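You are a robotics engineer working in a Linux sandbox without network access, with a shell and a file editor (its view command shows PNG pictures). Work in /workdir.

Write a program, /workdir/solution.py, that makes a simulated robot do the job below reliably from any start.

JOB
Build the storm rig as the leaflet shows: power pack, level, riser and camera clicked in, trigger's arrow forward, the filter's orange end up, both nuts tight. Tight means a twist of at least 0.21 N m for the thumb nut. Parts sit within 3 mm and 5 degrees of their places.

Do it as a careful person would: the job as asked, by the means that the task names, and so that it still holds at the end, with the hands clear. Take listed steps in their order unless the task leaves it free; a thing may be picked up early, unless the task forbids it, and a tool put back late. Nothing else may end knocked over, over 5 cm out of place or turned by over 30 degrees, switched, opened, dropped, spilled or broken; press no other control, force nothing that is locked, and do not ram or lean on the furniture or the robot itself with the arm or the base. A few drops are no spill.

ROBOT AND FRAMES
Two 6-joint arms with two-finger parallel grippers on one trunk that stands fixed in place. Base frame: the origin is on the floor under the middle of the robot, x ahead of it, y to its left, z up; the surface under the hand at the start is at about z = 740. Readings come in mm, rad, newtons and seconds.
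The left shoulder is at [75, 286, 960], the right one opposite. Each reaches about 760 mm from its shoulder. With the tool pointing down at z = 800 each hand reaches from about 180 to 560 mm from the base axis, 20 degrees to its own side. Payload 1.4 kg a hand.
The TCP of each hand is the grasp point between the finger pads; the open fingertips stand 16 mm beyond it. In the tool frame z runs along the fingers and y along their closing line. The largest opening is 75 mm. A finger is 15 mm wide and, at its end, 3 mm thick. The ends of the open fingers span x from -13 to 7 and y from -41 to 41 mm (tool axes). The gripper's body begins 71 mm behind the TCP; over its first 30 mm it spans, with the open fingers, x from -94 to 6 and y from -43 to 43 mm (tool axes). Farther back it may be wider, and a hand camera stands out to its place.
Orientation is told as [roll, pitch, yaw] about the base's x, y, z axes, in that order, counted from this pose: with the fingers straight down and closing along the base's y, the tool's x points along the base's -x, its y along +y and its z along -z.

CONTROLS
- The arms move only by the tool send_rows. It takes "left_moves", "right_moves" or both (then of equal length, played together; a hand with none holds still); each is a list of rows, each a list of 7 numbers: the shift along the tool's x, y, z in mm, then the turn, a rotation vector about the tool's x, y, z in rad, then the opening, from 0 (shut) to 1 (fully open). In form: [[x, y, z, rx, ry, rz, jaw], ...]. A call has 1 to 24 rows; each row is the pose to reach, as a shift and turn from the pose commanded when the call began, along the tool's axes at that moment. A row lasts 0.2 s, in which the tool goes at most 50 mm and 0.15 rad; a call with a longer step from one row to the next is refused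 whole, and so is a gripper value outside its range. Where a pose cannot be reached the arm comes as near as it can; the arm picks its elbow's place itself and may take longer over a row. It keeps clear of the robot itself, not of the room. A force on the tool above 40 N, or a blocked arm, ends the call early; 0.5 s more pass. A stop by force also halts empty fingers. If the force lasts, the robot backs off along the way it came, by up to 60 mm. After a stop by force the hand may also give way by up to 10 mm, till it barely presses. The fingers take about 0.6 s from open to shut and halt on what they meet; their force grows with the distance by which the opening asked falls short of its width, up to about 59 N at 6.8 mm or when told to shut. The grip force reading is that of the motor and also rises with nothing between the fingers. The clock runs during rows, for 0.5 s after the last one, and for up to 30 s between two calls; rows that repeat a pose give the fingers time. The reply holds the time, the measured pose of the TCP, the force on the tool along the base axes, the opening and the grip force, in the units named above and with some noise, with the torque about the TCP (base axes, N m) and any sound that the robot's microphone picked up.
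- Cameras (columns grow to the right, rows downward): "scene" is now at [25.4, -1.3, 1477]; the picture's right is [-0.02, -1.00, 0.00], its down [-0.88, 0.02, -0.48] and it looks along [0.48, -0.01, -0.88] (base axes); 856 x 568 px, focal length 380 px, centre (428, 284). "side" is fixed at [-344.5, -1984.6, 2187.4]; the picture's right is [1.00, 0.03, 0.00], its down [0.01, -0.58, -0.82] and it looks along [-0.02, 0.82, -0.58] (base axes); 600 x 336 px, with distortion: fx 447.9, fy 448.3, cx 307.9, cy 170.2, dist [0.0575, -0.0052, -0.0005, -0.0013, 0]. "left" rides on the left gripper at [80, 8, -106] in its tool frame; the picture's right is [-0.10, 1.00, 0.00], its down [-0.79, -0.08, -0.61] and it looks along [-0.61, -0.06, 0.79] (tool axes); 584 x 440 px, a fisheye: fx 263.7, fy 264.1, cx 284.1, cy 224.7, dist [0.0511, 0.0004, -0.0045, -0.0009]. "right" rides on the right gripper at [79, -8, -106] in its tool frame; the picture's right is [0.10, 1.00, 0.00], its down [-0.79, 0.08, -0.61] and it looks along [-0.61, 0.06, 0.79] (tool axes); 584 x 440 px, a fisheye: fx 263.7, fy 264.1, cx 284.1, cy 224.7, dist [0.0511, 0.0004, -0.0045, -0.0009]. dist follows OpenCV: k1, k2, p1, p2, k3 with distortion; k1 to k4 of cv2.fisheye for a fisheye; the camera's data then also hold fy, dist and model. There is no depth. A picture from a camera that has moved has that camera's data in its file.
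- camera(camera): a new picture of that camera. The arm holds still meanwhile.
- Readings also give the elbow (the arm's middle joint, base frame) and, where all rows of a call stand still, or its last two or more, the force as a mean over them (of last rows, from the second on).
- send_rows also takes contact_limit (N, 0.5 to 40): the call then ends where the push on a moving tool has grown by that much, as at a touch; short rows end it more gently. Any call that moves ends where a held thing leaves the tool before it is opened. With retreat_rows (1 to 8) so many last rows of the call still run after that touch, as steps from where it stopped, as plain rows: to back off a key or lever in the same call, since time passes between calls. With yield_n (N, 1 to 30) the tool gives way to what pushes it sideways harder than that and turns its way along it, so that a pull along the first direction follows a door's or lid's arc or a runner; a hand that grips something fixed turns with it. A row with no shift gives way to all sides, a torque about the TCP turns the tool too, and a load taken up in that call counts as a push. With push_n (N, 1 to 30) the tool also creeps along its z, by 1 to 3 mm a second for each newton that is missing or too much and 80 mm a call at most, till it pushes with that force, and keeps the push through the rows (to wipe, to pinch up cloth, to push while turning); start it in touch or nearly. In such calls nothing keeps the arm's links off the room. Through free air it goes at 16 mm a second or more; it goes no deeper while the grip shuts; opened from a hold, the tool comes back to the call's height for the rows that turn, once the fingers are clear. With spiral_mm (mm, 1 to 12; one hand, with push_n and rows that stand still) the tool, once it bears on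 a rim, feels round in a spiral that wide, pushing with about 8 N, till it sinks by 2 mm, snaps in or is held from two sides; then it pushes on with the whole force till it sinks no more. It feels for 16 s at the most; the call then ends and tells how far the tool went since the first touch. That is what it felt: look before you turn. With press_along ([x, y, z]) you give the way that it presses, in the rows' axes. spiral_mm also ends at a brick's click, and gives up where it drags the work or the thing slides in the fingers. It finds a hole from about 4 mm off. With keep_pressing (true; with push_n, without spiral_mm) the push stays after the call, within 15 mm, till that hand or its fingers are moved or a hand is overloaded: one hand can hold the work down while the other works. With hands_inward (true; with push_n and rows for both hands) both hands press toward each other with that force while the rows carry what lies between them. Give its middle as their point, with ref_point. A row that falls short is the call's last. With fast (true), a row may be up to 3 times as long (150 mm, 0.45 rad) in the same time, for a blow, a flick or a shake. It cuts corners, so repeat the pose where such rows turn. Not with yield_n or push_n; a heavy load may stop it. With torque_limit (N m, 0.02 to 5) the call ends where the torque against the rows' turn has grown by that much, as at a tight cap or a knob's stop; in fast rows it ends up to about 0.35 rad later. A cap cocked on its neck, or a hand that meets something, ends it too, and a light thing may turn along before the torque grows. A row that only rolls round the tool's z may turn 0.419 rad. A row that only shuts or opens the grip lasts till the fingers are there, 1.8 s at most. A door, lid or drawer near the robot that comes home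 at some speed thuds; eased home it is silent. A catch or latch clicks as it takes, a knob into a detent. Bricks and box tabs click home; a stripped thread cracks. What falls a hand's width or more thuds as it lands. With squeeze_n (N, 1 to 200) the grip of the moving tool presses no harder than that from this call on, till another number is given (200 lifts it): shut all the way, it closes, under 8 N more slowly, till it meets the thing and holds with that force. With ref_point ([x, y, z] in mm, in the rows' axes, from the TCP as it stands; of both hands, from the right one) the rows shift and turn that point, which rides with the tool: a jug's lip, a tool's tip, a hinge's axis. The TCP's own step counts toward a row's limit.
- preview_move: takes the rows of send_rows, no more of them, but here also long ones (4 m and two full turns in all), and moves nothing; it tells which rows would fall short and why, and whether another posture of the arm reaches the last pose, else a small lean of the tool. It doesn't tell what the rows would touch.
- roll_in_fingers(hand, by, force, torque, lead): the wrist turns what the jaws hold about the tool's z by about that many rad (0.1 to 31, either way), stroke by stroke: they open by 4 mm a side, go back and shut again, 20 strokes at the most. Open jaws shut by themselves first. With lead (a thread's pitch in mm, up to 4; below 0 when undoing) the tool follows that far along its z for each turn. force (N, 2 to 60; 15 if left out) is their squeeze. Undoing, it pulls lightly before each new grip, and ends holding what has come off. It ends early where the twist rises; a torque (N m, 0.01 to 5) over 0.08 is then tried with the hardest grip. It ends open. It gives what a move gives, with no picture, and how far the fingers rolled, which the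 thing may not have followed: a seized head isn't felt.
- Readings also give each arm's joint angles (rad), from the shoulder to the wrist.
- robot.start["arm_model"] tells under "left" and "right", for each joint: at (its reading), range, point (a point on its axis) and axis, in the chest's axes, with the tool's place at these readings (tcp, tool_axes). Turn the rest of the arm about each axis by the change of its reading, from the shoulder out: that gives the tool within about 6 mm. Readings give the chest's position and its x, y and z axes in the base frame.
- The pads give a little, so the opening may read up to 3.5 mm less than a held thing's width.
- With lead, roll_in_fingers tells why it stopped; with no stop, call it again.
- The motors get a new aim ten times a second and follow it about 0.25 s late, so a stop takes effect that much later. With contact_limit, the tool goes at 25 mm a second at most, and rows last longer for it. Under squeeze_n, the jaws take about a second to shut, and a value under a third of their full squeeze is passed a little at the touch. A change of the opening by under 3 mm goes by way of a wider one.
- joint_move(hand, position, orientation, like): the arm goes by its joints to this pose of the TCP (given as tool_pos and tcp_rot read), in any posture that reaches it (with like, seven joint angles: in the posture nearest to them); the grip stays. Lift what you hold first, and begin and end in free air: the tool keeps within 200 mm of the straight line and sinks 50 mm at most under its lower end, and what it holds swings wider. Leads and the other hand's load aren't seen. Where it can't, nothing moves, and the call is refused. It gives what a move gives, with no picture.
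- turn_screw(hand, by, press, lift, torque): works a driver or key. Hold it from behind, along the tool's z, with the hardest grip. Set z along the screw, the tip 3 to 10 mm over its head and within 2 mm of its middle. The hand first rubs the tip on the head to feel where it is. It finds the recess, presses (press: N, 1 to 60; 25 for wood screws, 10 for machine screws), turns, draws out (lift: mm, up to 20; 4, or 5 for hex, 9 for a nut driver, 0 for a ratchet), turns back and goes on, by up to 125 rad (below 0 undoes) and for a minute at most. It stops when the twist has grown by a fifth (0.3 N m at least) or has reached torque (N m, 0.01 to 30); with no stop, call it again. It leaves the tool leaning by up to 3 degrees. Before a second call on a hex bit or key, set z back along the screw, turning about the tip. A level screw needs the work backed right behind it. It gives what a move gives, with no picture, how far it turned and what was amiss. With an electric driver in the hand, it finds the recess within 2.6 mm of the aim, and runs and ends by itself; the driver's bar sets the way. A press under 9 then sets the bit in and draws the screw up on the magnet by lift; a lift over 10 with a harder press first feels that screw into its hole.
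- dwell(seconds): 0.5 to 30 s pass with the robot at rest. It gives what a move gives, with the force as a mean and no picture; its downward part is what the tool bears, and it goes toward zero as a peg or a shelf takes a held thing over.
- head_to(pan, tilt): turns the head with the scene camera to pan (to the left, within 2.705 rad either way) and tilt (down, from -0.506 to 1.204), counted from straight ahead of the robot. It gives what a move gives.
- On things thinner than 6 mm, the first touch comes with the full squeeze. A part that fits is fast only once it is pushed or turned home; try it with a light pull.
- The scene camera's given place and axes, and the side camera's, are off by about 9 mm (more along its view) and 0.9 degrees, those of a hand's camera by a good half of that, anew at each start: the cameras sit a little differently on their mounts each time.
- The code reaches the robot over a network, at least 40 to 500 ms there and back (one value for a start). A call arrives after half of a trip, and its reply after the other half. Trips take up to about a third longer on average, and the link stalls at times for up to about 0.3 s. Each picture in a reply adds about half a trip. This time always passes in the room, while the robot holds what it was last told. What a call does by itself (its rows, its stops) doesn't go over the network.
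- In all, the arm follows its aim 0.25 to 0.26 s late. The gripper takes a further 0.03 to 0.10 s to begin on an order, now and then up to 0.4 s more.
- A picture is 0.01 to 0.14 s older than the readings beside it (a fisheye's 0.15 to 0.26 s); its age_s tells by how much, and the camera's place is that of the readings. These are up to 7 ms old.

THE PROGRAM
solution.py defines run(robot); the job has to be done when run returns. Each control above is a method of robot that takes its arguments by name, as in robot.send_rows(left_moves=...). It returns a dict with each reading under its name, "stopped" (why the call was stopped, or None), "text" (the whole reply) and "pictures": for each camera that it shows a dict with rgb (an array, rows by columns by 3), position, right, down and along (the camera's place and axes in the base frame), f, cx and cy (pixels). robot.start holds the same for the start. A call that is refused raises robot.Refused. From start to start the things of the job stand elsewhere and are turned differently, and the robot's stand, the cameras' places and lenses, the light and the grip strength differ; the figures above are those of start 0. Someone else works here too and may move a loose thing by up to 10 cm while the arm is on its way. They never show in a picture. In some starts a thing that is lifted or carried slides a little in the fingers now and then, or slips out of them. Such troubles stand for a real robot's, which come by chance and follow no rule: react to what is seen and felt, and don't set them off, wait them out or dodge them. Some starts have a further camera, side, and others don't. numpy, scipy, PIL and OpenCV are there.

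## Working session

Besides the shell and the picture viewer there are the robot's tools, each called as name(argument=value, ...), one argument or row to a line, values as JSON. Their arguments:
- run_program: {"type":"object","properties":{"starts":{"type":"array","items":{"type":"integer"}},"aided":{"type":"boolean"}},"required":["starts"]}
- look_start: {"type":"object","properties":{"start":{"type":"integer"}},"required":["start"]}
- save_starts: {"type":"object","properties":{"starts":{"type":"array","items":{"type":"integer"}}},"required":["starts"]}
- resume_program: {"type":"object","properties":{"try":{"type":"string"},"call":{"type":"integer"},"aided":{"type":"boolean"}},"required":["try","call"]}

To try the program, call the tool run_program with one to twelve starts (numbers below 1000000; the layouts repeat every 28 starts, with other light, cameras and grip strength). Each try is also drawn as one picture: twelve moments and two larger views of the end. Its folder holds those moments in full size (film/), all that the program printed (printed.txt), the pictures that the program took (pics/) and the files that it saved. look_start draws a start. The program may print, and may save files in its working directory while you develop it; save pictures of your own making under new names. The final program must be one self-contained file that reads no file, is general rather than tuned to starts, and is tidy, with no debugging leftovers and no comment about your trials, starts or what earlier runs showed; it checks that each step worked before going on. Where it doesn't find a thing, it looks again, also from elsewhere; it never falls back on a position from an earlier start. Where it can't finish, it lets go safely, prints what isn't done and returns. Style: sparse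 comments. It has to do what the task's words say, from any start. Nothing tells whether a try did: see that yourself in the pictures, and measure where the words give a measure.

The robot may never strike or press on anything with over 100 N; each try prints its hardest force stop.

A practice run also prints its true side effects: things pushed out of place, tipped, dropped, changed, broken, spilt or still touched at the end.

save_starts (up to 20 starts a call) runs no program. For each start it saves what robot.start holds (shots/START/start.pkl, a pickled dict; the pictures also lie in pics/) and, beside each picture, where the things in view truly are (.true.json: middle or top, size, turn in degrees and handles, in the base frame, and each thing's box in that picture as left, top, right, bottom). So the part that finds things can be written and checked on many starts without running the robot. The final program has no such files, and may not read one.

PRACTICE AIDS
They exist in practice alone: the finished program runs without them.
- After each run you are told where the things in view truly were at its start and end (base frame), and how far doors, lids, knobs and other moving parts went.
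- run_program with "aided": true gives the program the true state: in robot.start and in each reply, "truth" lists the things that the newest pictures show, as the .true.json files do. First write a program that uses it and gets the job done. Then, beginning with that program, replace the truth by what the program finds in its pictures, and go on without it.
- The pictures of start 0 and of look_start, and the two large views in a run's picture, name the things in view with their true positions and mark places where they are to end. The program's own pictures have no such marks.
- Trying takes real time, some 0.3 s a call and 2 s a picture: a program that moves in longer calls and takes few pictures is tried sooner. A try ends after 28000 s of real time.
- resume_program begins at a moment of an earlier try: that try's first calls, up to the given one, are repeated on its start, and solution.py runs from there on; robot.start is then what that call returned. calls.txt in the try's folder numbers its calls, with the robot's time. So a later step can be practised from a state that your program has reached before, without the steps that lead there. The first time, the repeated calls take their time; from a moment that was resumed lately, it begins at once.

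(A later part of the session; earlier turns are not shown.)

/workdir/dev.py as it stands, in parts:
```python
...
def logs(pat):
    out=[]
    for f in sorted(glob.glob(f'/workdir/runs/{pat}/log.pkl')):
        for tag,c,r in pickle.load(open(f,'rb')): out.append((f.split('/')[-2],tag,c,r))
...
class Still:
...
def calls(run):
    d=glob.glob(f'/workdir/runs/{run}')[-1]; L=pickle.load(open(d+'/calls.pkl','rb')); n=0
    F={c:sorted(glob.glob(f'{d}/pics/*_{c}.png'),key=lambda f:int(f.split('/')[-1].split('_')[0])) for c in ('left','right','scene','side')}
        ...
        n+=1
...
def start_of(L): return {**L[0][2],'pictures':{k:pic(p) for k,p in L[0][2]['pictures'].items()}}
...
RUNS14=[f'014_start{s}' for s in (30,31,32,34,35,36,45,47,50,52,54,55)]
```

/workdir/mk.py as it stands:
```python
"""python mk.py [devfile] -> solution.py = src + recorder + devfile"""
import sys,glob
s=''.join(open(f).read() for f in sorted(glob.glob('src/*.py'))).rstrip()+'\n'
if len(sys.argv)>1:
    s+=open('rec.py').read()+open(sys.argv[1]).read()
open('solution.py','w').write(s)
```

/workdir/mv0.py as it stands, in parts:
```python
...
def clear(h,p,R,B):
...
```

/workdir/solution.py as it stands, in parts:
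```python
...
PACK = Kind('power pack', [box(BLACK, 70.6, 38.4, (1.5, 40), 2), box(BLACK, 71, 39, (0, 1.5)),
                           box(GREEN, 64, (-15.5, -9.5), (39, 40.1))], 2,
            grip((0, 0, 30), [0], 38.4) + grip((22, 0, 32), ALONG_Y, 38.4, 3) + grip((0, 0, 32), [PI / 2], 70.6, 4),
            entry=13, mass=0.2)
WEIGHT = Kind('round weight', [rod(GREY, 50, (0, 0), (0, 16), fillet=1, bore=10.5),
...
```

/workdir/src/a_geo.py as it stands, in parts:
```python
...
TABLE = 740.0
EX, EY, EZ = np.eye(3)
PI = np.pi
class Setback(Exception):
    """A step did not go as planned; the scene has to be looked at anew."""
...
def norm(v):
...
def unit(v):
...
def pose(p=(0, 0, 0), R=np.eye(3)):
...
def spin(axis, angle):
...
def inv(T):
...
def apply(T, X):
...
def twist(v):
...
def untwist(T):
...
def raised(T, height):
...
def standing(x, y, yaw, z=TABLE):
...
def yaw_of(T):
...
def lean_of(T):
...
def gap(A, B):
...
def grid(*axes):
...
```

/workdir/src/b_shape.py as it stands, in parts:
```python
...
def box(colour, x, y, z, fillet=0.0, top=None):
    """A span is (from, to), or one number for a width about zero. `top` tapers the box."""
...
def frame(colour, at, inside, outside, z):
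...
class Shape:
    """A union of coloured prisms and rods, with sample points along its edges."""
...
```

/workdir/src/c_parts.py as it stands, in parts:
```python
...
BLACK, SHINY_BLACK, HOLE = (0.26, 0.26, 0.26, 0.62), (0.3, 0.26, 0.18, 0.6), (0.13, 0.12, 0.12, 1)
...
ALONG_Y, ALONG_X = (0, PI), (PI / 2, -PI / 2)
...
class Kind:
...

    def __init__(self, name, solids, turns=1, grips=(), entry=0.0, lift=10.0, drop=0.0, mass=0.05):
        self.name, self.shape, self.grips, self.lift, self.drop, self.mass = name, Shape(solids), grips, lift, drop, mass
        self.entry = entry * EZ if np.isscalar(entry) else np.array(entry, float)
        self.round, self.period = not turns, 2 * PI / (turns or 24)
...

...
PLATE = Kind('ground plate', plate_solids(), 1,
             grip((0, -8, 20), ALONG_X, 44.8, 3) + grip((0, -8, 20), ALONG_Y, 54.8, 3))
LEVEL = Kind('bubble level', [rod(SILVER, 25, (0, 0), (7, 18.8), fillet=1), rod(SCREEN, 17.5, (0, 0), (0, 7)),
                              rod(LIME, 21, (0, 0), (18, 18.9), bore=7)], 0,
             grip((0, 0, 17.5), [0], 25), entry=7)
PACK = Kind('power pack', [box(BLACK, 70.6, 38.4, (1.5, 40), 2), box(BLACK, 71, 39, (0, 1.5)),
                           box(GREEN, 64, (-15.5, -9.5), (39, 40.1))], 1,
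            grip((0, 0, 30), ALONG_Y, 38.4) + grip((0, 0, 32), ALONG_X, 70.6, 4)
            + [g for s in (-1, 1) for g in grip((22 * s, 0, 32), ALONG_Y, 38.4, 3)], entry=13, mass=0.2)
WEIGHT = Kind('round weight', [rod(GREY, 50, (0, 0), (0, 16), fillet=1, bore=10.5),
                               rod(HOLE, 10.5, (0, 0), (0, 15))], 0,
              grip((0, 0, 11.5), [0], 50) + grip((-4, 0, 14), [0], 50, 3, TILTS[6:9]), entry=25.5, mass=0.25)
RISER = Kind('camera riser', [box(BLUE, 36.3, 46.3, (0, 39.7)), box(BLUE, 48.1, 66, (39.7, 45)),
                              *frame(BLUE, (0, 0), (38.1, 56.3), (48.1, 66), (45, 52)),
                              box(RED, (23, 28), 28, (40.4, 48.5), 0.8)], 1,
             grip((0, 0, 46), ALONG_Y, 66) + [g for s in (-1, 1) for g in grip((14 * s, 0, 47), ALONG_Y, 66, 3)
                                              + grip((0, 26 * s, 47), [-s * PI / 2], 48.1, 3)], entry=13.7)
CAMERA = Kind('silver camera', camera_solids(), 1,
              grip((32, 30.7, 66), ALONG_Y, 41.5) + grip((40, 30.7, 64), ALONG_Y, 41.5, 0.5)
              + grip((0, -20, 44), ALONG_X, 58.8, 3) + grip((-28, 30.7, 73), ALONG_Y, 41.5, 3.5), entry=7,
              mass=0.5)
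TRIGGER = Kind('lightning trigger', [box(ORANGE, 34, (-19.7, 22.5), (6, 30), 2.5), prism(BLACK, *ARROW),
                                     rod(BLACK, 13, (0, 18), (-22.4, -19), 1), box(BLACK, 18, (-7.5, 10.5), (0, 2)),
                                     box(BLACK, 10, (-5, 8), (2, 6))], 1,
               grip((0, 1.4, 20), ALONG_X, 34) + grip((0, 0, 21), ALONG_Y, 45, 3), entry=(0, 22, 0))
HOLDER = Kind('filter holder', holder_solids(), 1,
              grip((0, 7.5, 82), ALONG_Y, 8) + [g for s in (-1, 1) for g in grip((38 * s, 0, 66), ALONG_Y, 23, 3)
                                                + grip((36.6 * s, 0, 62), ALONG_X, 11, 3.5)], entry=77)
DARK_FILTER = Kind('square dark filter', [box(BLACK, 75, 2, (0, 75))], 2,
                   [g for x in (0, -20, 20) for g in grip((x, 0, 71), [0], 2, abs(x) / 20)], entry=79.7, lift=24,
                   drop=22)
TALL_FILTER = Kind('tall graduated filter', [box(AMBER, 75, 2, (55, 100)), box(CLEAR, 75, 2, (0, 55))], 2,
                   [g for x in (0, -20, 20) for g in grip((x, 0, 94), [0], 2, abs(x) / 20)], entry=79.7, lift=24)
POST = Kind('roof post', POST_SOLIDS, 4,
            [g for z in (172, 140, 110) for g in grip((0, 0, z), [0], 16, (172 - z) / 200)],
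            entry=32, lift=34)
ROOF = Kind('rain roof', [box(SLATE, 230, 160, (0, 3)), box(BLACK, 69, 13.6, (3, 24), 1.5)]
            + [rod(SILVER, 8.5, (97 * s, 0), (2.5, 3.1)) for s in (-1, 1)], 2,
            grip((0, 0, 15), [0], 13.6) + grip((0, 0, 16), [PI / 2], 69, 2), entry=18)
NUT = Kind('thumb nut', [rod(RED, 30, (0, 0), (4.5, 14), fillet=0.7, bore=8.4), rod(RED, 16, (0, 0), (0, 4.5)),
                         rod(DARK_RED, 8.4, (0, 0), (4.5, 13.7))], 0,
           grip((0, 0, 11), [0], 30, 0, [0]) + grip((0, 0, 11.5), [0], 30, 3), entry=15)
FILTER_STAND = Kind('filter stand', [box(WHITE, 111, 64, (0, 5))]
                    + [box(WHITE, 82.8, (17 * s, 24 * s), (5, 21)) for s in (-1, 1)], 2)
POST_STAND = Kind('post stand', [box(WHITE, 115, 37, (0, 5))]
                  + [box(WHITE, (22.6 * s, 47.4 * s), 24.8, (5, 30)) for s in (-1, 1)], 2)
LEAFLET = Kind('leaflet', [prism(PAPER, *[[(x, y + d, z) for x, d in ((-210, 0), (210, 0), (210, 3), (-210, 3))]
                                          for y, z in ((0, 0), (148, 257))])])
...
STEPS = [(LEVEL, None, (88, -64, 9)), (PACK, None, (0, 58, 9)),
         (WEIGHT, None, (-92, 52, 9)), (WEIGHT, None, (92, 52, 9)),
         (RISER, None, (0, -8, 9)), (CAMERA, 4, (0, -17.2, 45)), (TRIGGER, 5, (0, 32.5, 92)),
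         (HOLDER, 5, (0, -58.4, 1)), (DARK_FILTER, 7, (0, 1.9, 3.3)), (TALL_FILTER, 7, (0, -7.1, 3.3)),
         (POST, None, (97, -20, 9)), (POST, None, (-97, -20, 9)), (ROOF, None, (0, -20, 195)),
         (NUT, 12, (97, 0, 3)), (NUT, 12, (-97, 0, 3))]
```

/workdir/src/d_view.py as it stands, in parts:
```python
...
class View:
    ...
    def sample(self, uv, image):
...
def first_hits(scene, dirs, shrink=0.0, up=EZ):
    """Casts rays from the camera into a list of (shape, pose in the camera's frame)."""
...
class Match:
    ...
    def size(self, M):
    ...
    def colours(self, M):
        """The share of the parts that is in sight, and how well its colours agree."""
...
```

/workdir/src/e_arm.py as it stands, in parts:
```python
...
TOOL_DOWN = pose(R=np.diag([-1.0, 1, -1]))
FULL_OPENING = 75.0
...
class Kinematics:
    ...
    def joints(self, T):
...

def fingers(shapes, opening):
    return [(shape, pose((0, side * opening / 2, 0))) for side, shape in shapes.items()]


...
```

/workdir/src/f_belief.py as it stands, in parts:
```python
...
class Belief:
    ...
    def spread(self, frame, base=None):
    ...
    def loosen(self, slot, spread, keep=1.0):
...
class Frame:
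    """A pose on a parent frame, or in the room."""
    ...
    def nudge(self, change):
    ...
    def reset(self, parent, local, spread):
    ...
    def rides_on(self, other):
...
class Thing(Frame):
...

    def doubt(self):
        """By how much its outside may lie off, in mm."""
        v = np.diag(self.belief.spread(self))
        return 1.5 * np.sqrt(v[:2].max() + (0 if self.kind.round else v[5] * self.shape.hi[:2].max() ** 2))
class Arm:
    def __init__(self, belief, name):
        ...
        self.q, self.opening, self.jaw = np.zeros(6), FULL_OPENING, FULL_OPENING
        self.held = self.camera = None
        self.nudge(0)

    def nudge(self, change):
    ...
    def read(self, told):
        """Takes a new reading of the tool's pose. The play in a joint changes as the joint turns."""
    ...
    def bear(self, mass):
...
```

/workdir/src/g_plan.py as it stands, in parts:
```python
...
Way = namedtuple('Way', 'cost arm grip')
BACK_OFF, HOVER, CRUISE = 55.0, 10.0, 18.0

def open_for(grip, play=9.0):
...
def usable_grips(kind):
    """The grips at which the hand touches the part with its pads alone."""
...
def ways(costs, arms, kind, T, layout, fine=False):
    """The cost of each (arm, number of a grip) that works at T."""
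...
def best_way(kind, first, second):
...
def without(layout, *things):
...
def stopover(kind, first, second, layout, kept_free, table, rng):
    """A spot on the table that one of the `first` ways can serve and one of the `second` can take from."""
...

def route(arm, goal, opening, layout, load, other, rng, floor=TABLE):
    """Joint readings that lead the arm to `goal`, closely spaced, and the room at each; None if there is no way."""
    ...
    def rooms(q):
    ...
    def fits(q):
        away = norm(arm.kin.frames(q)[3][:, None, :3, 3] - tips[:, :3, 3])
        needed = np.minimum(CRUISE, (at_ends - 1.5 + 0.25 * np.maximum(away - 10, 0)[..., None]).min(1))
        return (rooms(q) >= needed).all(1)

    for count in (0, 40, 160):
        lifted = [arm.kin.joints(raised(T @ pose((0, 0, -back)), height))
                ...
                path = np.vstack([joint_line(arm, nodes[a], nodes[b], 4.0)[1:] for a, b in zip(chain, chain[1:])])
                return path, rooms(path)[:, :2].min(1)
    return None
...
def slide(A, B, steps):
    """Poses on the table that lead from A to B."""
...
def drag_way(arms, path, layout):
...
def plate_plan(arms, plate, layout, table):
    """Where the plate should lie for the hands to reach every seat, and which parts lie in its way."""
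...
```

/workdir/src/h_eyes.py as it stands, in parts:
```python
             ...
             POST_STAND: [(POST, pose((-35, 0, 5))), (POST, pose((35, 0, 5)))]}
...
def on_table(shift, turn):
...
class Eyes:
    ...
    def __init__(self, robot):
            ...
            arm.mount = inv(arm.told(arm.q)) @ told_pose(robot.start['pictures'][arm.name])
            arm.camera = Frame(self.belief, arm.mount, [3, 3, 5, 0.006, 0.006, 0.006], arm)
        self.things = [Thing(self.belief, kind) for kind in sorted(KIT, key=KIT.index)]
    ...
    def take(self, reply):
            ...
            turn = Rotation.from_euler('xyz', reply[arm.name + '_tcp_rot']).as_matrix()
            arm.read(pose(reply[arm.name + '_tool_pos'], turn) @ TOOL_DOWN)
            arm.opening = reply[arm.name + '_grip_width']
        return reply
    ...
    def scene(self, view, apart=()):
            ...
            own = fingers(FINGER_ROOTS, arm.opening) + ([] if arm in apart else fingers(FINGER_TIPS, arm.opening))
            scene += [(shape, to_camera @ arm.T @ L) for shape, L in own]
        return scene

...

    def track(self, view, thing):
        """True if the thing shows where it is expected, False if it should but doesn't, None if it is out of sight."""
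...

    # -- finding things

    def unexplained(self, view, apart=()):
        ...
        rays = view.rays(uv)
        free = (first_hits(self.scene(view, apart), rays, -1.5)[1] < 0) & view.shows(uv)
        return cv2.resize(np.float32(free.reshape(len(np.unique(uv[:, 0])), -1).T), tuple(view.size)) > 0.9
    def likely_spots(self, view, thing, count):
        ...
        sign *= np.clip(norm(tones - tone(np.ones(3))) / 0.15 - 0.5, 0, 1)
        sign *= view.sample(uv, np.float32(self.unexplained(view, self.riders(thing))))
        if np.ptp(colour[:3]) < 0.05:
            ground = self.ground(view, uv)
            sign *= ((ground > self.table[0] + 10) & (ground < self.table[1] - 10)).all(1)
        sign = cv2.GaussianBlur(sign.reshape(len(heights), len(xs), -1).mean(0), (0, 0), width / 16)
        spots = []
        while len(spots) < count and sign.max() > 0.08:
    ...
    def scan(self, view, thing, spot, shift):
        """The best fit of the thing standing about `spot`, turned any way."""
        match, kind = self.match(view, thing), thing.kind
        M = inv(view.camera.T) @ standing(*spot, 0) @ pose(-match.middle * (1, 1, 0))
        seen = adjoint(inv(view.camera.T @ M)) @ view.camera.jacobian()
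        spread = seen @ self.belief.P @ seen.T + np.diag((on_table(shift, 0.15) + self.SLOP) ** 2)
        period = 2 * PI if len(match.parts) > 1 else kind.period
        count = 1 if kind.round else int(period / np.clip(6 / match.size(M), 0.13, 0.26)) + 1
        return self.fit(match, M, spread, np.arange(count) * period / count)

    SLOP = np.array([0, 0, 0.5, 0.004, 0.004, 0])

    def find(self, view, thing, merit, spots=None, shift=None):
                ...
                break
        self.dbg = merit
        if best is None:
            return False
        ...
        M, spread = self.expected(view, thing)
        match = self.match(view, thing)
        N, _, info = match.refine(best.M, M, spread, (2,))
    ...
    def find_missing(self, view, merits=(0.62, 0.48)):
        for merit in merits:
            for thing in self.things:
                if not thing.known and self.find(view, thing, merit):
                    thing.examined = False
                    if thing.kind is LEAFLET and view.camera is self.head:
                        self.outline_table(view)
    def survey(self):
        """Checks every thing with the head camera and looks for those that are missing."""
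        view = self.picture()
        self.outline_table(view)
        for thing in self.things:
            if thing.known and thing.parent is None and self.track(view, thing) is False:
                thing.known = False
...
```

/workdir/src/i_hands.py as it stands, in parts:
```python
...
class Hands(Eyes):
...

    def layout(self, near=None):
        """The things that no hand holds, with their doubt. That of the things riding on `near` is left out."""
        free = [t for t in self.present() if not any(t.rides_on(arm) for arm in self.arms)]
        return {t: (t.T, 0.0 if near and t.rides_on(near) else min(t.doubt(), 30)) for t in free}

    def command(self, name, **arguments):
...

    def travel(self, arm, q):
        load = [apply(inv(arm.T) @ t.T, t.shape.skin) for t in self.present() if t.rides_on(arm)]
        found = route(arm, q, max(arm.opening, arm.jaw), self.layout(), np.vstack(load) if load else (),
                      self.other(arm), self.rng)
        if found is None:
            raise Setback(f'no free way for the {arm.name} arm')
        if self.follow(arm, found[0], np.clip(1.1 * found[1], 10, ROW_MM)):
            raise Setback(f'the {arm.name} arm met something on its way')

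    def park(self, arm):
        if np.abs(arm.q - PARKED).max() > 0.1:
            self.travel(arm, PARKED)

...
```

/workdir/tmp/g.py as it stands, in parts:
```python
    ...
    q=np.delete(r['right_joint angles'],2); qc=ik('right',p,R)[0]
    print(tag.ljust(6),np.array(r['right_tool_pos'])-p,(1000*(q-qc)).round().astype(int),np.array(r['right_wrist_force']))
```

View /workdir/tmp/m.png

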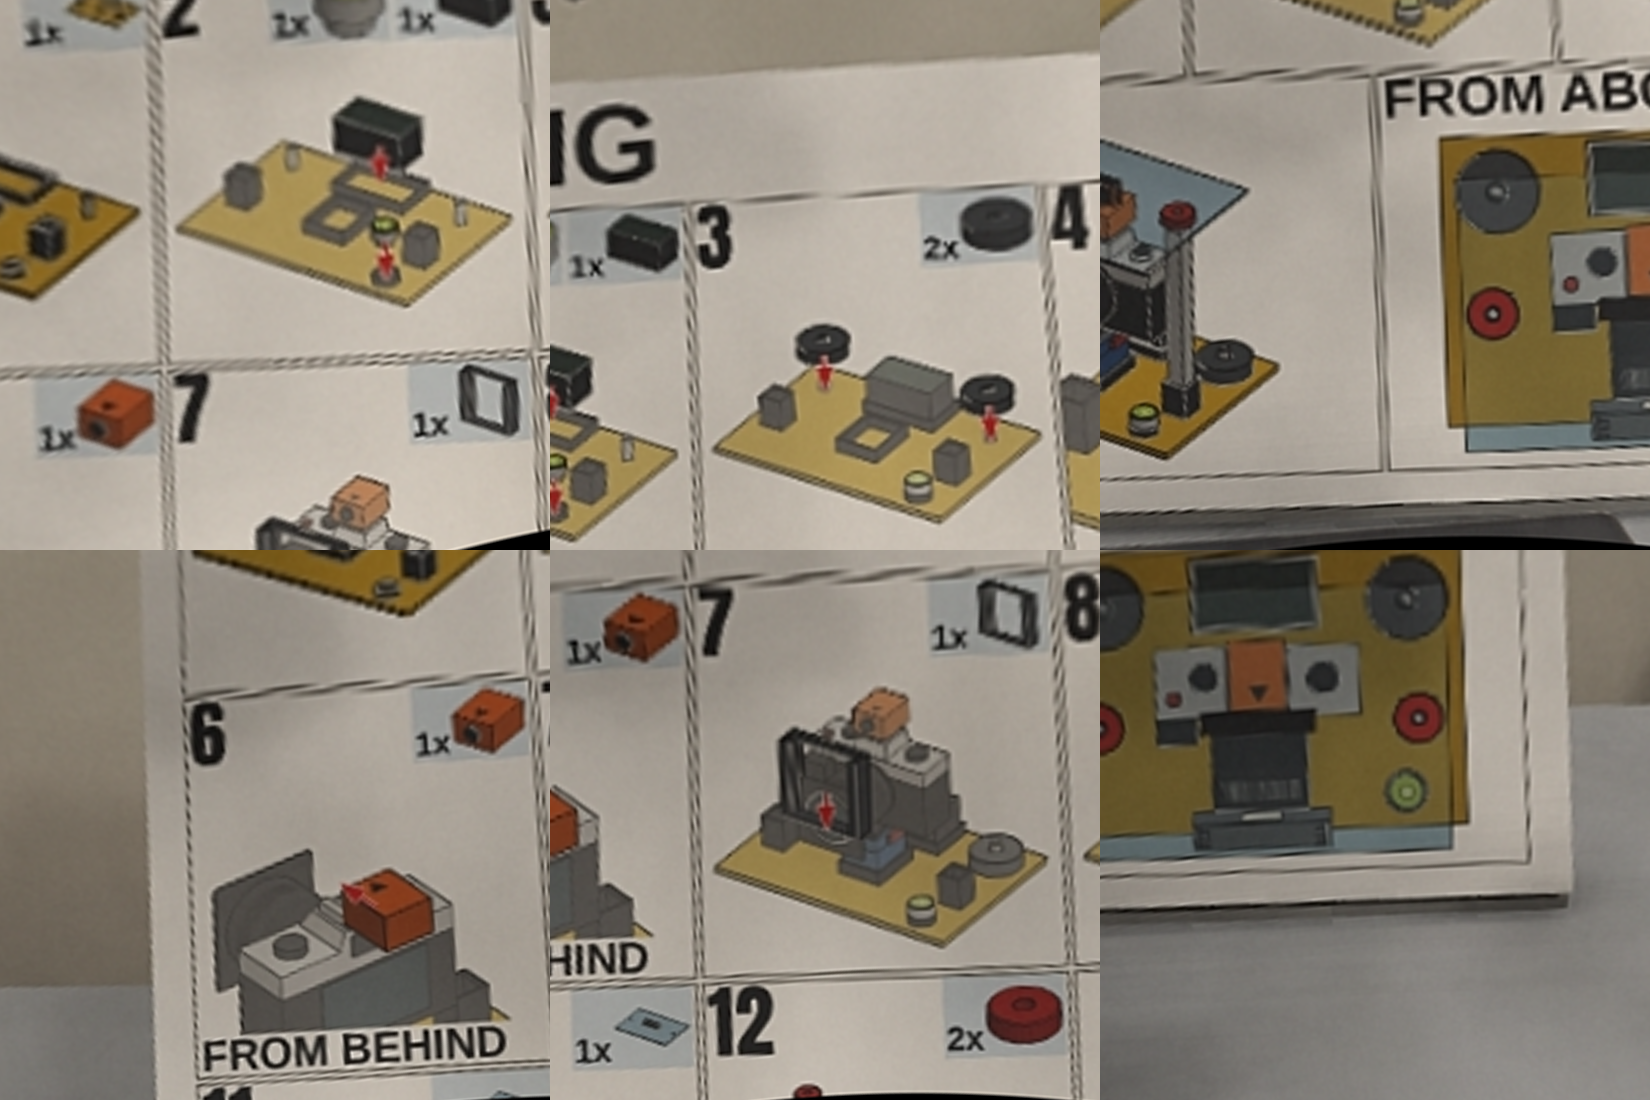

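```bash
cd /workdir && python - <<'EOF'
s=open('src/c_parts.py').read()
s=s.replace('''(39, 40.1))], 1,
            grip((0, 0, 30), ALONG_Y, 38.4) + grip((0, 0, 32), ALONG_X, 70.6, 4)
            + [g for s in (-1, 1) for g in grip((22 * s, 0, 32), ALONG_Y, 38.4, 3)], entry=13, mass=0.2)''','''(39, 40.1))], 2,
            grip((0, 0, 30), [0], 38.4) + grip((22, 0, 32), ALONG_Y, 38.4, 3) + grip((0, 0, 32), [PI / 2], 70.6, 4),
            entry=13, mass=0.2)''')
open('src/c_parts.py','w').write(s)

s=open('src/e_arm.py').read()
s=s.replace('''

def fingers(shapes''','''GRIPPER_BODY = Shape([box(BLACK, (-95, 10), 92, (-125, -62))], 20)


def fingers(shapes''')
open('src/e_arm.py','w').write(s)

s=open('src/f_belief.py').read()
s=s.replace('''    def doubt(self):
        """By how much its outside may lie off, in mm."""
        v = np.diag(self.belief.spread(self))''','''    def doubt(self, base):
        """By how much its outside may lie off against another frame, in mm."""
        v = np.diag(self.belief.spread(self, base))''')
s=s.replace("        self.held = self.camera = None\n        self.nudge(0)\n","        self.held = self.grip = self.camera = None\n        self.nudge(0)\n        self.grasp = Frame(belief, np.eye(4), np.zeros(6), self)\n")
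open('src/f_belief.py','w').write(s)

s=open('src/h_eyes.py').read()
s=s.replace("[3, 3, 5, 0.006, 0.006, 0.006]","[4, 4, 7, 0.007, 0.007, 0.007]")
s=s.replace("for shape, L in own]\n        return scene","for shape, L in own + [(GRIPPER_BODY, np.eye(4))]]\n        return scene")
s=s.replace('''        period = 2 * PI if len(match.parts) > 1 else kind.period
        count = 1 if kind.round else int(period / np.clip(6 / match.size(M), 0.13, 0.26)) + 1
        return self.fit(match, M, spread, np.arange(count) * period / count)

    SLOP = np.array([0, 0, 0.5, 0.004, 0.004, 0])
''','''        count = 1 if thing.kind.round else int(2 * PI / np.clip(6 / match.size(M), 0.13, 0.26)) + 1
        return self.fit(match, M, spread, np.arange(count) * 2 * PI / count)
''').replace("match, kind = self.match(view, thing), thing.kind","match = self.match(view, thing)").replace("(on_table(shift, 0.15) + self.SLOP) ** 2","np.square([shift, shift, 0.6, 0.006, 0.006, 0.15])")
s=s.replace('''        sign *= view.sample(uv, np.float32(self.unexplained(view, self.riders(thing))))
''','''        free = view.sample(uv, np.float32(self.unexplained(view, self.riders(thing))))
''').replace("sign *= ((ground > self.table[0] + 10)","free *= ((ground > self.table[0] + 10)").replace('''        sign = cv2.GaussianBlur(sign.reshape(len(heights), len(xs), -1).mean(0), (0, 0), width / 16)
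''','''        sign, free = (cv2.GaussianBlur(v.reshape(len(heights), len(xs), -1).mean(0), (0, 0), width / 16)
                      for v in (sign * free, free))
        sign /= 0.2 + 0.8 * free
''')
s=s.replace("first_hits(self.scene(view, apart), rays, -1.5)","first_hits(self.scene(view, apart), rays, -0.5)")
a=s.index("    def track("); b=s.index("    # -- finding things")
s=s[:a]+'''    def track(self, view, thing, learn=True):
        """True if the thing shows where it is expected, False if it should but doesn't, None if it is out of sight."""
        match, (M, spread) = self.match(view, thing), self.expected(view, thing)
        in_sight = match.colours(M)[0]
        if in_sight < 0.15:
            return None
        fit = self.fit(match, M, spread)
        shift = untwist(inv(M) @ fit.M)
        surprise = shift @ np.linalg.solve(spread, shift)
        if fit.merit > 0.45 and surprise < (40 if fit.merit < 0.7 else 80):
            if learn:
                self.accept(view, thing, fit)
            return True
        return False if in_sight > 0.6 else None

    def middle(self, thing):
        return apply(thing.T, thing.shape.middle)

    def loose(self):
        return [t for t in self.things if t.known and t.parent is None]

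    def look(self, arm, *subjects):
        """Follows what a hand's camera shows, the subjects each by itself. Gives the view and what was seen."""
        view, seen = self.picture(arm), {}
        away = {t: norm(self.middle(t) - view.camera.T[:3, 3]) for t in self.loose() if t.kind is not LEAFLET}
        if not arm.held:
            self.see_fingers(view, arm)
        near = sorted((t for t in away if away[t] < 330 + 2 * t.shape.reach), key=lambda t: away[t] / t.shape.reach)
        for thing in near + [t for t in subjects if t not in near]:
            seen[thing] = self.track(view, thing)
        for thing in near:
            in_sight = self.match(view, thing).colours(inv(view.camera.T) @ thing.T)[0]
            if seen[thing] is False and any(seen.values()) or not thing.examined and in_sight > 0.7 and away[thing] < 340:
                seen[thing] = self.examine(view, thing, seen[thing])
        return view, seen

    def examine(self, view, thing, seen):
        """Makes sure which way round a thing stands, and looks for it if it has been moved."""
        match, spot = self.match(view, thing), self.middle(thing)[:2]
        merit = self.fit(match, *self.expected(view, thing)).merit if seen else 0.0
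        if not (seen and thing.kind.round):
            seen = self.find(view, thing, max(merit + 0.04, 0.55), [spot], 4) or seen or self.find(view, thing, 0.6)
        thing.examined = seen
        return seen

'''+s[b:]
s=s.replace('''        for thing in self.things:
            if thing.known and thing.parent is None and self.track(view, thing) is False:
                thing.known = False
        self.find_missing(view)''','''        for thing in self.loose():
            if self.track(view, thing, learn=False) is False and self.find(view, thing, 0.62):
                thing.examined = False
        self.find_missing(view)''')
s=s.replace('''        view = self.picture()
        self.outline_table(view)
''','''        view = self.picture()
        if not self.plate.known:
            self.outline_table(view)
''').replace("        self.dbg = merit\n","")
open('src/h_eyes.py','w').write(s)

s=open('src/i_hands.py').read()
s=s.replace('''    def layout(self, near=None):
        """The things that no hand holds, with their doubt. That of the things riding on `near` is left out."""
        free = [t for t in self.present() if not any(t.rides_on(arm) for arm in self.arms)]
        return {t: (t.T, 0.0 if near and t.rides_on(near) else min(t.doubt(), 30)) for t in free}
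''','''    def layout(self, base=None):
        """The things that no hand holds, with their doubt against `base` or the plate."""
        free = [t for t in self.present() if not any(t.rides_on(arm) for arm in self.arms)]
        return {t: (t.T, min(t.doubt(base or self.plate), 20)) for t in free}
''')
a=s.index("    def travel("); b=s.index("    def park(")
s=s[:a]+'''    def travel(self, arm, q):
        """Goes to joint readings, if it can at a height where nothing that has been moved can be in the way."""
        load = apply(inv(arm.T) @ arm.held.T, arm.held.shape.skin) if arm.held else ()
        for floor in (TABLE + 95, TABLE):
            found = route(arm, q, max(arm.opening, arm.jaw), self.layout(), load, self.other(arm), self.rng, floor)
            if found:
                if self.follow(arm, found[0], np.clip(1.1 * found[1], 10, ROW_MM)):
                    raise Setback(f'the {arm.name} arm was stopped on its way')
                return
        raise Setback(f'no free way for the {arm.name} arm')

'''+s[b:]
open('src/i_hands.py','w').write(s)

s=open('src/g_plan.py').read()
s=s.replace("def route(arm, goal, opening, layout, load, other, rng, floor=TABLE):","def route(arm, goal, opening, layout, load, other, rng, floor):")
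s=s.replace("0.25 * np.maximum(away - 10, 0)[..., None]).min(1))","np.maximum(away - 10, 0)[..., None] * (0.25, 0.5, 0.25)).min(1))")
s=s.replace("    for count in (0, 40, 160):","    for count in (0, 40, 160)[:2 if floor > TABLE else 3]:")
s=s.replace("return path, rooms(path)[:, :2].min(1)","return path, (rooms(path)[:, :2] + (0, floor - TABLE)).min(1)")
open('src/g_plan.py','w').write(s)
EOF
cat > src/j_skills.py <<'EOF'
# ---------------------------------------------------------------- handling parts

GRIP_SPREAD = [1.0, 0.3, 1.0, 0.01, 0.015, 0.01]
SEAT_SPREAD = [0.4, 0.4, 0.4, 0.006, 0.006, 0.012]


def backed(T, distance):
    return T @ pose((0, 0, -distance))


class Skills(Hands):
    def watch(self, arm, thing, *others):
        """Looks at a thing that has to be there."""
        if not self.look(arm, thing, *others)[1][thing]:
            raise Setback(f'the {thing.kind.name} does not show where it was expected')

    def watch_held(self, arm, *others):
        """Looks at the part in the hand, which may have slid, and at what it is to meet."""
        self.belief.loosen(arm.grasp.slot, [0.3, 0.05, 0.3, 0.002, 0.005, 0.002])
        view, seen = self.look(arm, *others, arm.held)
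        if not seen[arm.held]:
            self.belief.loosen(arm.grasp.slot, [5, 0.3, 5, 0.01, 0.15, 0.02])
            if not self.track(view, arm.held):
                raise Setback(f'the {arm.held.kind.name} does not show in the hand')
        return seen

    def holds(self, arm):
        return arm.grip.width - min(4.5, arm.grip.width + 1) < arm.opening < arm.grip.width + 2.5

    def tool_for(self, arm, T):
        """The tool's pose that brings the held part to T."""
        return T @ inv(arm.held.T) @ arm.T

    def best_twin(self, costs, arm, grip, kind, T, layout):
        costs = costs(arm, grip, kind, T, layout)
        if not np.isfinite(costs.min()):
            raise Setback(f'there is no room for the hand at the {kind.name}')
        return kind.twins[costs.argmin()]

    def held_twin(self, costs, arm, T):
        grip = arm.grip._replace(T=inv(arm.held.T) @ arm.T)
        return self.best_twin(costs, arm, grip, arm.held.kind, T, self.layout())

    def grasp(self, arm, thing, grip, hold):
        """Shuts the fingers on a thing. `hold` is the tool's pose in the thing's frame."""
        arm.jaw, arm.grip = open_for(grip), grip
        self.go(arm, backed(thing.T @ hold, BACK_OFF))
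        before = thing.T
        self.watch(arm, thing)
        if norm(before[:3, 3] - thing.T[:3, 3]) > 15 or not thing.kind.round and gap(before, thing.T)[1] > 0.2:
            raise Setback(f'the {thing.kind.name} stands otherwise than expected')
        if thing.kind.round:
            hold = spin(2, yaw_of(before) - yaw_of(thing.T)) @ hold
        self.reach(arm, backed(thing.T @ hold, BACK_OFF - 5), 3)
        self.reach(arm, backed(thing.T @ hold, 24), 2, 10)
        self.look(arm, thing)
        self.reach(arm, thing.T @ hold, 0.8, 6, contact_limit=14)
        offset = untwist(inv(arm.T) @ thing.T @ hold) * (1, 0, 1, 0, 1, 0)
        self.set_jaw(arm, 0)
        if not self.holds(arm):
            self.let_go(arm)
            raise Setback(f'the fingers did not get hold of the {thing.kind.name}')
        return twist(offset), inv(hold)

    def let_go(self, arm, play=4.0):
        self.set_jaw(arm, open_for(arm.grip, play))
        arm.held = None
        arm.bear(0)
        self.straight(arm, backed(arm.T, BACK_OFF), 14)

    def pick(self, part, way):
        arm, kind = way.arm, part.kind
        twin = self.best_twin(pick_costs, arm, way.grip, kind, part.T, without(self.layout(part), part))
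        offset, local = self.grasp(arm, part, way.grip, twin @ way.grip.T)
        arm.held, arm.home = part, (part.parent, part.local)
        arm.grasp.reset(arm, offset, GRIP_SPREAD)
        part.reset(arm.grasp, local, np.zeros(6))
        arm.bear(kind.mass)
        if self.straight(arm, raised(arm.T, kind.lift + HOVER), 8) or not self.holds(arm):
            raise Setback(f'the {kind.name} did not come up with the hand')

    def put_down(self, arm, spot):
        part = arm.held
        spot = spot @ self.held_twin(pick_costs, arm, spot)
        self.go(arm, self.tool_for(arm, raised(spot, 20)))
        self.watch_held(arm)
        self.reach(arm, self.tool_for(arm, raised(spot, 6)), 1.5, 8)
        self.straight(arm, self.tool_for(arm, raised(spot, -5)), 3, contact_limit=5)
        part.reset(None, standing(*part.T[:2, 3], yaw_of(part.T)), on_table(2.5, 0.04))
        self.let_go(arm, 8)
        self.look(arm, part)

    def drag_plate(self, way, goal):
        arm, plate = way.arm, self.plate
        self.grasp(arm, plate, way.grip, way.grip.T)
        hold = inv(plate.T) @ arm.T
        path = raised(slide(plate.T, goal, 200), 6 * np.minimum(np.arange(200) / 8, 1)[::1])
        stopped = self.follow(arm, arm.kin.joints(np.vstack([path @ hold, goal[None] @ hold])), 14)
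        T = arm.T @ inv(hold)
        plate.reset(None, standing(*T[:2, 3], yaw_of(T)), on_table(4, 0.04))
        self.let_go(arm, 8)
        self.watch(arm, plate)
        if stopped:
            raise Setback('the plate did not slide all the way')

    def press(self, arm, direction, force, rows=6, **options):
        along = direction @ arm.T[:3, :3]
        return self.play(arm, [np.eye(4)] * rows, push_n=force, press_along=along.tolist(), **options)

    def insert(self, arm, base, at):
        """Brings the held part into its seat, which lies at `at` in the frame of `base`."""
        part, kind = arm.held, arm.held.kind
        twin = self.held_twin(seat_costs, arm, base.T @ at)
        depth, out = norm(kind.entry), unit(kind.entry)

        def tool(distance, up=0.0):
            return self.tool_for(arm, base.T @ at @ pose(distance * out + up * EZ) @ twin)

        def miss():
            return (inv(base.T @ at) @ part.T)[:3, 3]
        self.go(arm, tool(depth + HOVER, 10))
        self.watch_held(arm, base)
        self.reach(arm, tool(depth + 6), 1.0, 8)
        self.watch_held(arm, base)
        self.reach(arm, tool(depth + 2), 0.3, 4)
        self.watch_held(arm, base)
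        self.note('aimed', miss())
        self.reach(arm, tool(depth + 2), 0.3, 4)
        self.straight(arm, tool(kind.drop - 2), 3, contact_limit=6)
        self.note('lowered', miss())
        if miss() @ out > depth - 2:
            self.press(arm, -base.T[:3, :3] @ out, 10, spiral_mm=3)
            self.note('spiral', miss())
        if not kind.drop:
            self.press(arm, -base.T[:3, :3] @ out, kind.push, 8)
            self.note('pressed', miss())
        self.watch_held(arm, base)
        self.note('seen', miss())
        if miss() @ out > kind.drop + 2:
            self.straight(arm, tool(depth + HOVER), 8)
            raise Setback(f'the {kind.name} did not go home')
        part.reset(base, at @ twin, SEAT_SPREAD)
        self.let_go(arm)


EOF
cat > src/k_job.py <<'EOF'
# ---------------------------------------------------------------- the job

class Builder(Skills):
    def __init__(self, robot):
        super().__init__(robot)
        self.fitted = {}

    def visit(self, arm, point, distances=(200, 300)):
        """Looks at a point on the table with a hand's camera. Gives the view, or None if the arm cannot get there."""
        q = self.viewpoints(arm, point, distances)
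        if not len(q):
            return None
        self.park(self.other(arm))
        self.travel(arm, q[np.argmin(norm(q - arm.q)[:6])])
        return self.look(arm)[0]

    def tour(self):
        """Gauges both arms against the plate and has a close look at every thing."""
        for arm in self.arms:
            for jaw in (FULL_OPENING, 30):
                arm.jaw = jaw
                self.visit(arm, self.middle(self.plate), (260, 340))
            for thing in self.loose():
                if not thing.examined and thing.kind is not LEAFLET and (thing.T[1, 3] < -40) == (arm.side > 0):
                    arm.jaw = self.rng.uniform(15, FULL_OPENING)
                    self.visit(arm, self.middle(thing))

    def search(self):
        """Looks with the hands' cameras for what the head's does not show."""
        for arm in self.arms:
            for x, y in grid([self.table[0, 0] + 70, 480, 620], np.array([0, 180, 360, 500]) * -arm.side):
                if all(t.known for t in self.things):
                    return
                view = self.visit(arm, np.array([max(x, 200), y, TABLE]), (280, 380))
                if view:
                    self.find_missing(view, [0.6])

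    def shift_aside(self, part, kept_free):
        layout = without(self.layout(part), part)
        first = ways(pick_costs, self.arms, part.kind, part.T, layout)
        easy = {(arm, k): 0 for arm in self.arms for k, g in enumerate(usable_grips(part.kind)) if g.cost < 0.6}
        way, spot = stopover(part.kind, first, easy, layout, kept_free, self.table, self.rng)
        if way is None:
            raise Setback(f'the {part.kind.name} cannot be shifted')
        self.pick(part, way)
        self.put_down(way.arm, spot)

    def place_plate(self):
        plate = self.plate
        goal, blockers = plate_plan(self.arms, plate, self.layout(), self.table)
        self.note('plate', plate.T[:2, 3], np.degrees(yaw_of(plate.T)), goal[:2, 3], np.degrees(yaw_of(goal)), [t.kind.name for t in blockers])
        for part in blockers:
            self.shift_aside(part, {Ghost(PLATE.shape, i): (T, 10) for i, T in enumerate(slide(plate.T, goal, 6))})
        if max(gap(plate.T, goal) * np.array([1, 100])) > 5:
            way = drag_way(self.arms, slide(plate.T, goal, 9), without(self.layout(), plate))
            if way is None:
                raise Setback('the plate cannot be slid into reach')
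            self.drag_plate(way, goal)

    def seat_of(self, step):
        _, under, at = STEPS[step]
        return self.plate if under is None else self.fitted[under], pose(at)

    def choose(self, step):
        """The part to take for a step, how, and where to set it down if it has to be gripped anew."""
        kind, (base, at), options = STEPS[step][0], self.seat_of(step), []
        for part in self.present():
            if part.kind is kind and part not in self.fitted.values():
                layout = without(self.layout(part), part)
                first = ways(pick_costs, self.arms, kind, part.T, layout)
                second = ways(seat_costs, self.arms, kind, base.T @ at, without(self.layout(base), part), True)
                way = best_way(kind, first, second)
                if way:
                    options.append((way.cost, part, way, None))
                if part.parent is None and (way is None or way.cost > 4):
                    way, spot = stopover(kind, first, second, layout, {}, self.table, self.rng)
                    if way:
                        options.append((way.cost + 2, part, way, spot))
        if not options:
            raise Setback(f'no way to bring a {kind.name} to its place')
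        return min(options, key=lambda option: option[0])[1:]

    def fit_part(self, step):
        while True:
            arm = next((arm for arm in self.arms if arm.held), None)
            if arm is None:
                part, way, spot = self.choose(step)
                self.note('step', step, part.kind.name, way.arm.name, np.degrees(lean_of(way.grip.T @ TOOL_DOWN)).round(), round(way.cost, 1), spot is not None)
                arm = way.arm
                self.pick(part, way)
                if spot is not None:
                    self.put_down(arm, spot)
                    continue
            part = arm.held
            self.insert(arm, *self.seat_of(step))
            self.fitted[step] = part
            self.look(arm, part)
            return

    def recover(self):
        for arm in self.arms:
            if arm.held and not self.holds(arm):
                part, arm.held = arm.held, None
                part.reset(None, standing(*part.T[:2, 3], 0), on_table(40, 1))
                part.known = False
                arm.jaw = FULL_OPENING
                arm.bear(0)
            if not arm.held:
                self.park(arm)
        self.survey()
        self.search()

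    def persist(self, action, *arguments, tries=4):
        for attempt in range(tries):
            try:
                if attempt:
                    self.recover()
                return action(*arguments)
            except Setback as setback:
                last = setback
                print(f'Setback: {setback}.')
        raise last
EOF
python - <<'EOF'
s=open('/workdir/src/c_parts.py').read()
s=s.replace("drop=0.0, mass=0.05):","drop=0.0, mass=0.05, push=20):").replace("        self.entry = entry","        self.push = push\n        self.entry = entry")
open('/workdir/src/c_parts.py','w').write(s)
s=open('/workdir/src/g_plan.py').read()
s=s.replace("BACK_OFF, HOVER","Ghost = namedtuple('Ghost', 'shape number')\nBACK_OFF, HOVER",1)
open('/workdir/src/g_plan.py','w').write(s)
EOF
cat > rec.py <<'EOF'


import pickle, time, traceback, base64, zlib, io
np.set_printoptions(precision=1,suppress=True,linewidth=200)
class Rec:
    def __init__(s,robot): s.r=robot; s.start=robot.start; s.Refused=robot.Refused; s.log=[('start',{},s.strip(robot.start),0)]; s.t0=time.process_time(); s.last=robot.start; s.n=0
    def strip(s,r): return {**r,'pictures':{k:{a:b for a,b in p.items() if a!='rgb'} for k,p in r.get('pictures',{}).items()}}
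    def __getattr__(s,name):
        def f(**kw):
            try: r=getattr(s.r,name)(**kw)
            except s.Refused as e: s.log.append((name,kw,{'refused':str(e)},time.process_time()-s.t0)); raise
            s.n+=1; s.log.append((name,kw,s.strip(r),time.process_time()-s.t0)); s.last={**s.last,**r}; return r
        return f
    def note(s,*a): s.log.append(('note',{},a,time.process_time()-s.t0))
def run(robot):
    R=Rec(robot); globals()['print']=lambda *a:R.note('PRINT',*a)
    try: main(R)
    except Exception: R.note('CRASH',traceback.format_exc()[-900:])
    finally:
        del globals()['print']; pickle.dump(R.log,open('calls.pkl','wb'))
        print('cpu %.0f calls %d'%(time.process_time()-R.t0,R.n),[l[2] for l in R.log if l[0]=='note'][-1:])
KINDS={k.name:k for k in (PLATE,LEVEL,PACK,WEIGHT,RISER,CAMERA,TRIGGER,HOLDER,DARK_FILTER,TALL_FILTER,POST,ROOF,NUT)}
ALLK={**KINDS,**{k.name:k for k in (FILTER_STAND,POST_STAND,LEAFLET)}}
class _P(pickle.Pickler):
    def persistent_id(s,o):
        if isinstance(o,Kind): return 'K'+o.name
        if isinstance(o,Shape): return 'S'+[n for n,k in ALLK.items() if k.shape is o][0]
        if type(o).__name__ in('Rec','Still'): return 'R'
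        if isinstance(o,type) and o.__name__ in ('Builder','Belief','Arm','Frame','Thing','Kinematics','Grip','Way'): return 'C'+o.__name__
def freeze(E):
    f=io.BytesIO(); _P(f).dump(E); return zlib.compress(f.getvalue())
def thaw(b,R=None):
    u=pickle.Unpickler.__new__(_U); u.__init__(io.BytesIO(zlib.decompress(b))); u.R=R; return u.load()
class _U(pickle.Unpickler):
    def persistent_load(s,p): return s.R if p=='R' else ALLK[p[1:]] if p[0]=='K' else ALLK[p[1:]].shape if p[0]=='S' else globals()[p[1:]]
def _short(t): return t.kind.name.split()[-1][:4] if isinstance(t,Thing) else 'F'
if not hasattr(Eyes,'note'):
    Eyes.note=lambda s,*a: s.robot.note(*a) if hasattr(s.robot,'note') else None
    _fit0,_track0,_look0,_find0,_pic0=Eyes.fit,Eyes.track,Eyes.look,Eyes.find,Eyes.picture
    TR=[]
    def _fit(s,m,M,S,turns=None):
        f=_fit0(s,m,M,S,turns); sh=untwist(inv(M)@f.M); s.lastfit=f'{f.merit:.2f}/{sh@np.linalg.solve(S,sh):.0f}'; return f
    def _track(s,v,t,learn=True):
        s.lastfit=''; x=_track0(s,v,t,learn)
        if s.lastfit: TR.append({True:'',False:'!',None:'?'}[x]+_short(t)+s.lastfit)
        return x
    def _find(s,v,t,*a,**k):
        T=t.T; was=t.known; x=_find0(s,v,t,*a,**k)
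        if x and was: TR.append(f'FOUND {_short(t)} {norm(T[:3,3]-t.T[:3,3]):.0f}mm {np.degrees(gap(T,t.T)[1]):.0f}deg')
        elif not was: TR.append(('+' if x else '-')+_short(t))
        return x
    def _pic(s,arm=None):
        if isinstance(s.robot,Rec): s.note('state',freeze(s))
        return _pic0(s,arm)
    def _wrap(f,tag):
        def g(s,*a):
            TR.clear(); x=f(s,*a); s.note(tag,' '.join(TR)); return x
        return g
    Eyes.fit,Eyes.track,Eyes.find,Eyes.picture=_fit,_track,_find,_pic
    Eyes.look,Eyes.survey=_wrap(Eyes.look,'look'),_wrap(Eyes.survey,'survey')
def from_truth(E,truth,sd=6):
    T={}
    for t in truth: T.setdefault(t['name'],[]).append(t)
    for th in E.things:
        k=th.kind
        if k in IN_STANDS:
            ms=[t for kk,_ in IN_STANDS[k] for t in T.get(kk.name,[])]
            if ms: th.reset(None,standing(*np.mean([m['centre'][:2] for m in ms],0),-PI/2),on_table(sd,.05)); th.known=True
        elif th.parent is None and T.get(k.name):
            t=T[k.name].pop(); th.reset(None,standing(*t['centre'][:2],np.radians(t['yaw']))@pose(-k.shape.middle*(1,1,0)),on_table(sd,.05)); th.known=True
EOF
sed -i "s#^exec(open('/workdir/rec.py').*#exec(open('/workdir/rec.py').read()); np.set_printoptions(precision=2)#" dev.py
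cat > tmp/x_main.py <<'EOF'
def main(R):
    E=Builder(R); E.swing_clear(); E.survey(); E.persist(E.tour); E.persist(E.search); E.persist(E.place_plate)
    for step in range(6):
        E.note('mark',step,R.n,freeze(E)); E.persist(E.fit_part,step,tries=2)
    E.note('mark',step+1,R.n,freeze(E))
EOF
cat > show.py <<'EOF'
"""python show.py RUNGLOB [level] [from call] [to call]: 0 notes, 1 + looks, 2 + contact calls, 3 all"""
import sys,glob,pickle,numpy as np,re
np.set_printoptions(precision=1,suppress=True,linewidth=200)
lv=int(sys.argv[2]) if len(sys.argv)>2 else 0; a=int(sys.argv[3]) if len(sys.argv)>3 else 0; b=int(sys.argv[4]) if len(sys.argv)>4 else 1e9
def fm(x): return f'{x:.1f}' if isinstance(x,float) else re.sub(r' +',' ',str(x)).replace('[ ','[')
for d in sorted(glob.glob('/workdir/runs/'+sys.argv[1])):
    print('==',d.split('/')[-1]); n=-1
    for name,kw,r,t in pickle.load(open(d+'/calls.pkl','rb')):
        if name!='note' and 'refused' not in r: n+=1
        if not a<=n<=b: continue
        if name=='note':
            if r[0] in('state','mark') or r[0] in('look','survey') and lv<1: continue
            print(n,*map(fm,r))
        elif 'refused' in r: print(n,'REFUSED',r['refused'][:200])
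        elif name not in('camera','start'):
            opt={k:v for k,v in kw.items() if not k.endswith('_moves') and k!='press_along'}; h='left' if 'left_moves' in kw or kw.get('hand')=='left' else 'right'
            extra=[l for l in r['text'].split('\n') if not re.match(r'(left|right)[_ ]|clock|chest|head pan',l)]
            if lv>=3 or lv>=2 and opt or r['stopped'] and lv>=1:
                print(n,h[0],len(kw.get(h+'_moves',[])),opt or '',fm(np.array(r[h+'_tool_pos'])),'F',fm(np.array(r[h+'_wrist_force']).round()),'w',r[h+'_grip_width'],' '.join(extra)[:260])
EOF
python mk.py tmp/x_main.py && python -c "
exec(open('dev.py').read())
L=calls(RUNS14[0]); E=Builder(Still(start_of(L))); b=freeze(E); print(len(b)); F=thaw(b); print(F.arms[0].T); print(L[1][2]['text'])"
```

```text
3869
[[ -1.     0.01  -0.01 318.4 ]
 [  0.01   1.     0.01  86.39]
 [  0.01   0.01  -1.   957.69]
 [  0.     0.     0.     1.  ]]
clock: 5.0
left_tool_pos: [77.5, 534.1, 1007.4]
left_tcp_rot: [0.0, -0.143, 1.505]
left_wrist_force: [0.6, -1.8, -0.2]
left_ft_torque: [0.04, -0.01, -0.01]
left_grip_width: 75.2
left_gripper_force: 0.1
left_joint angles: [-1.496, -0.101, 0.0, 1.798, 1.302, 1.573, 0.007]
left_elbow: [60.0, 292.8, 1223.0]
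right_tool_pos: [278.5, -184.2, 1023.3]
right_tcp_rot: [0.007, -0.002, 0.003]
right_wrist_force: [0.8, -0.4, 0.0]
right_ft_torque: [-0.01, 0.01, 0.01]
right_grip_width: 75.2
right_gripper_force: 0.0
right_joint angles: [0.412, 0.065, 0.0, 1.587, 1.485, 1.566, 0.408]
right_elbow: [94.0, -284.9, 1223.1]
left joints allow a turn about the tool's z of: [2.094, -2.094]
chest position: [-0.2, -0.1, 960.0]
chest axes: [[1.0, 0.0, 0.0], [0.0, 1.0, 0.0], [0.0, 0.0, 1.0]]
head pan, tilt: [-0.246, 1.072]
```

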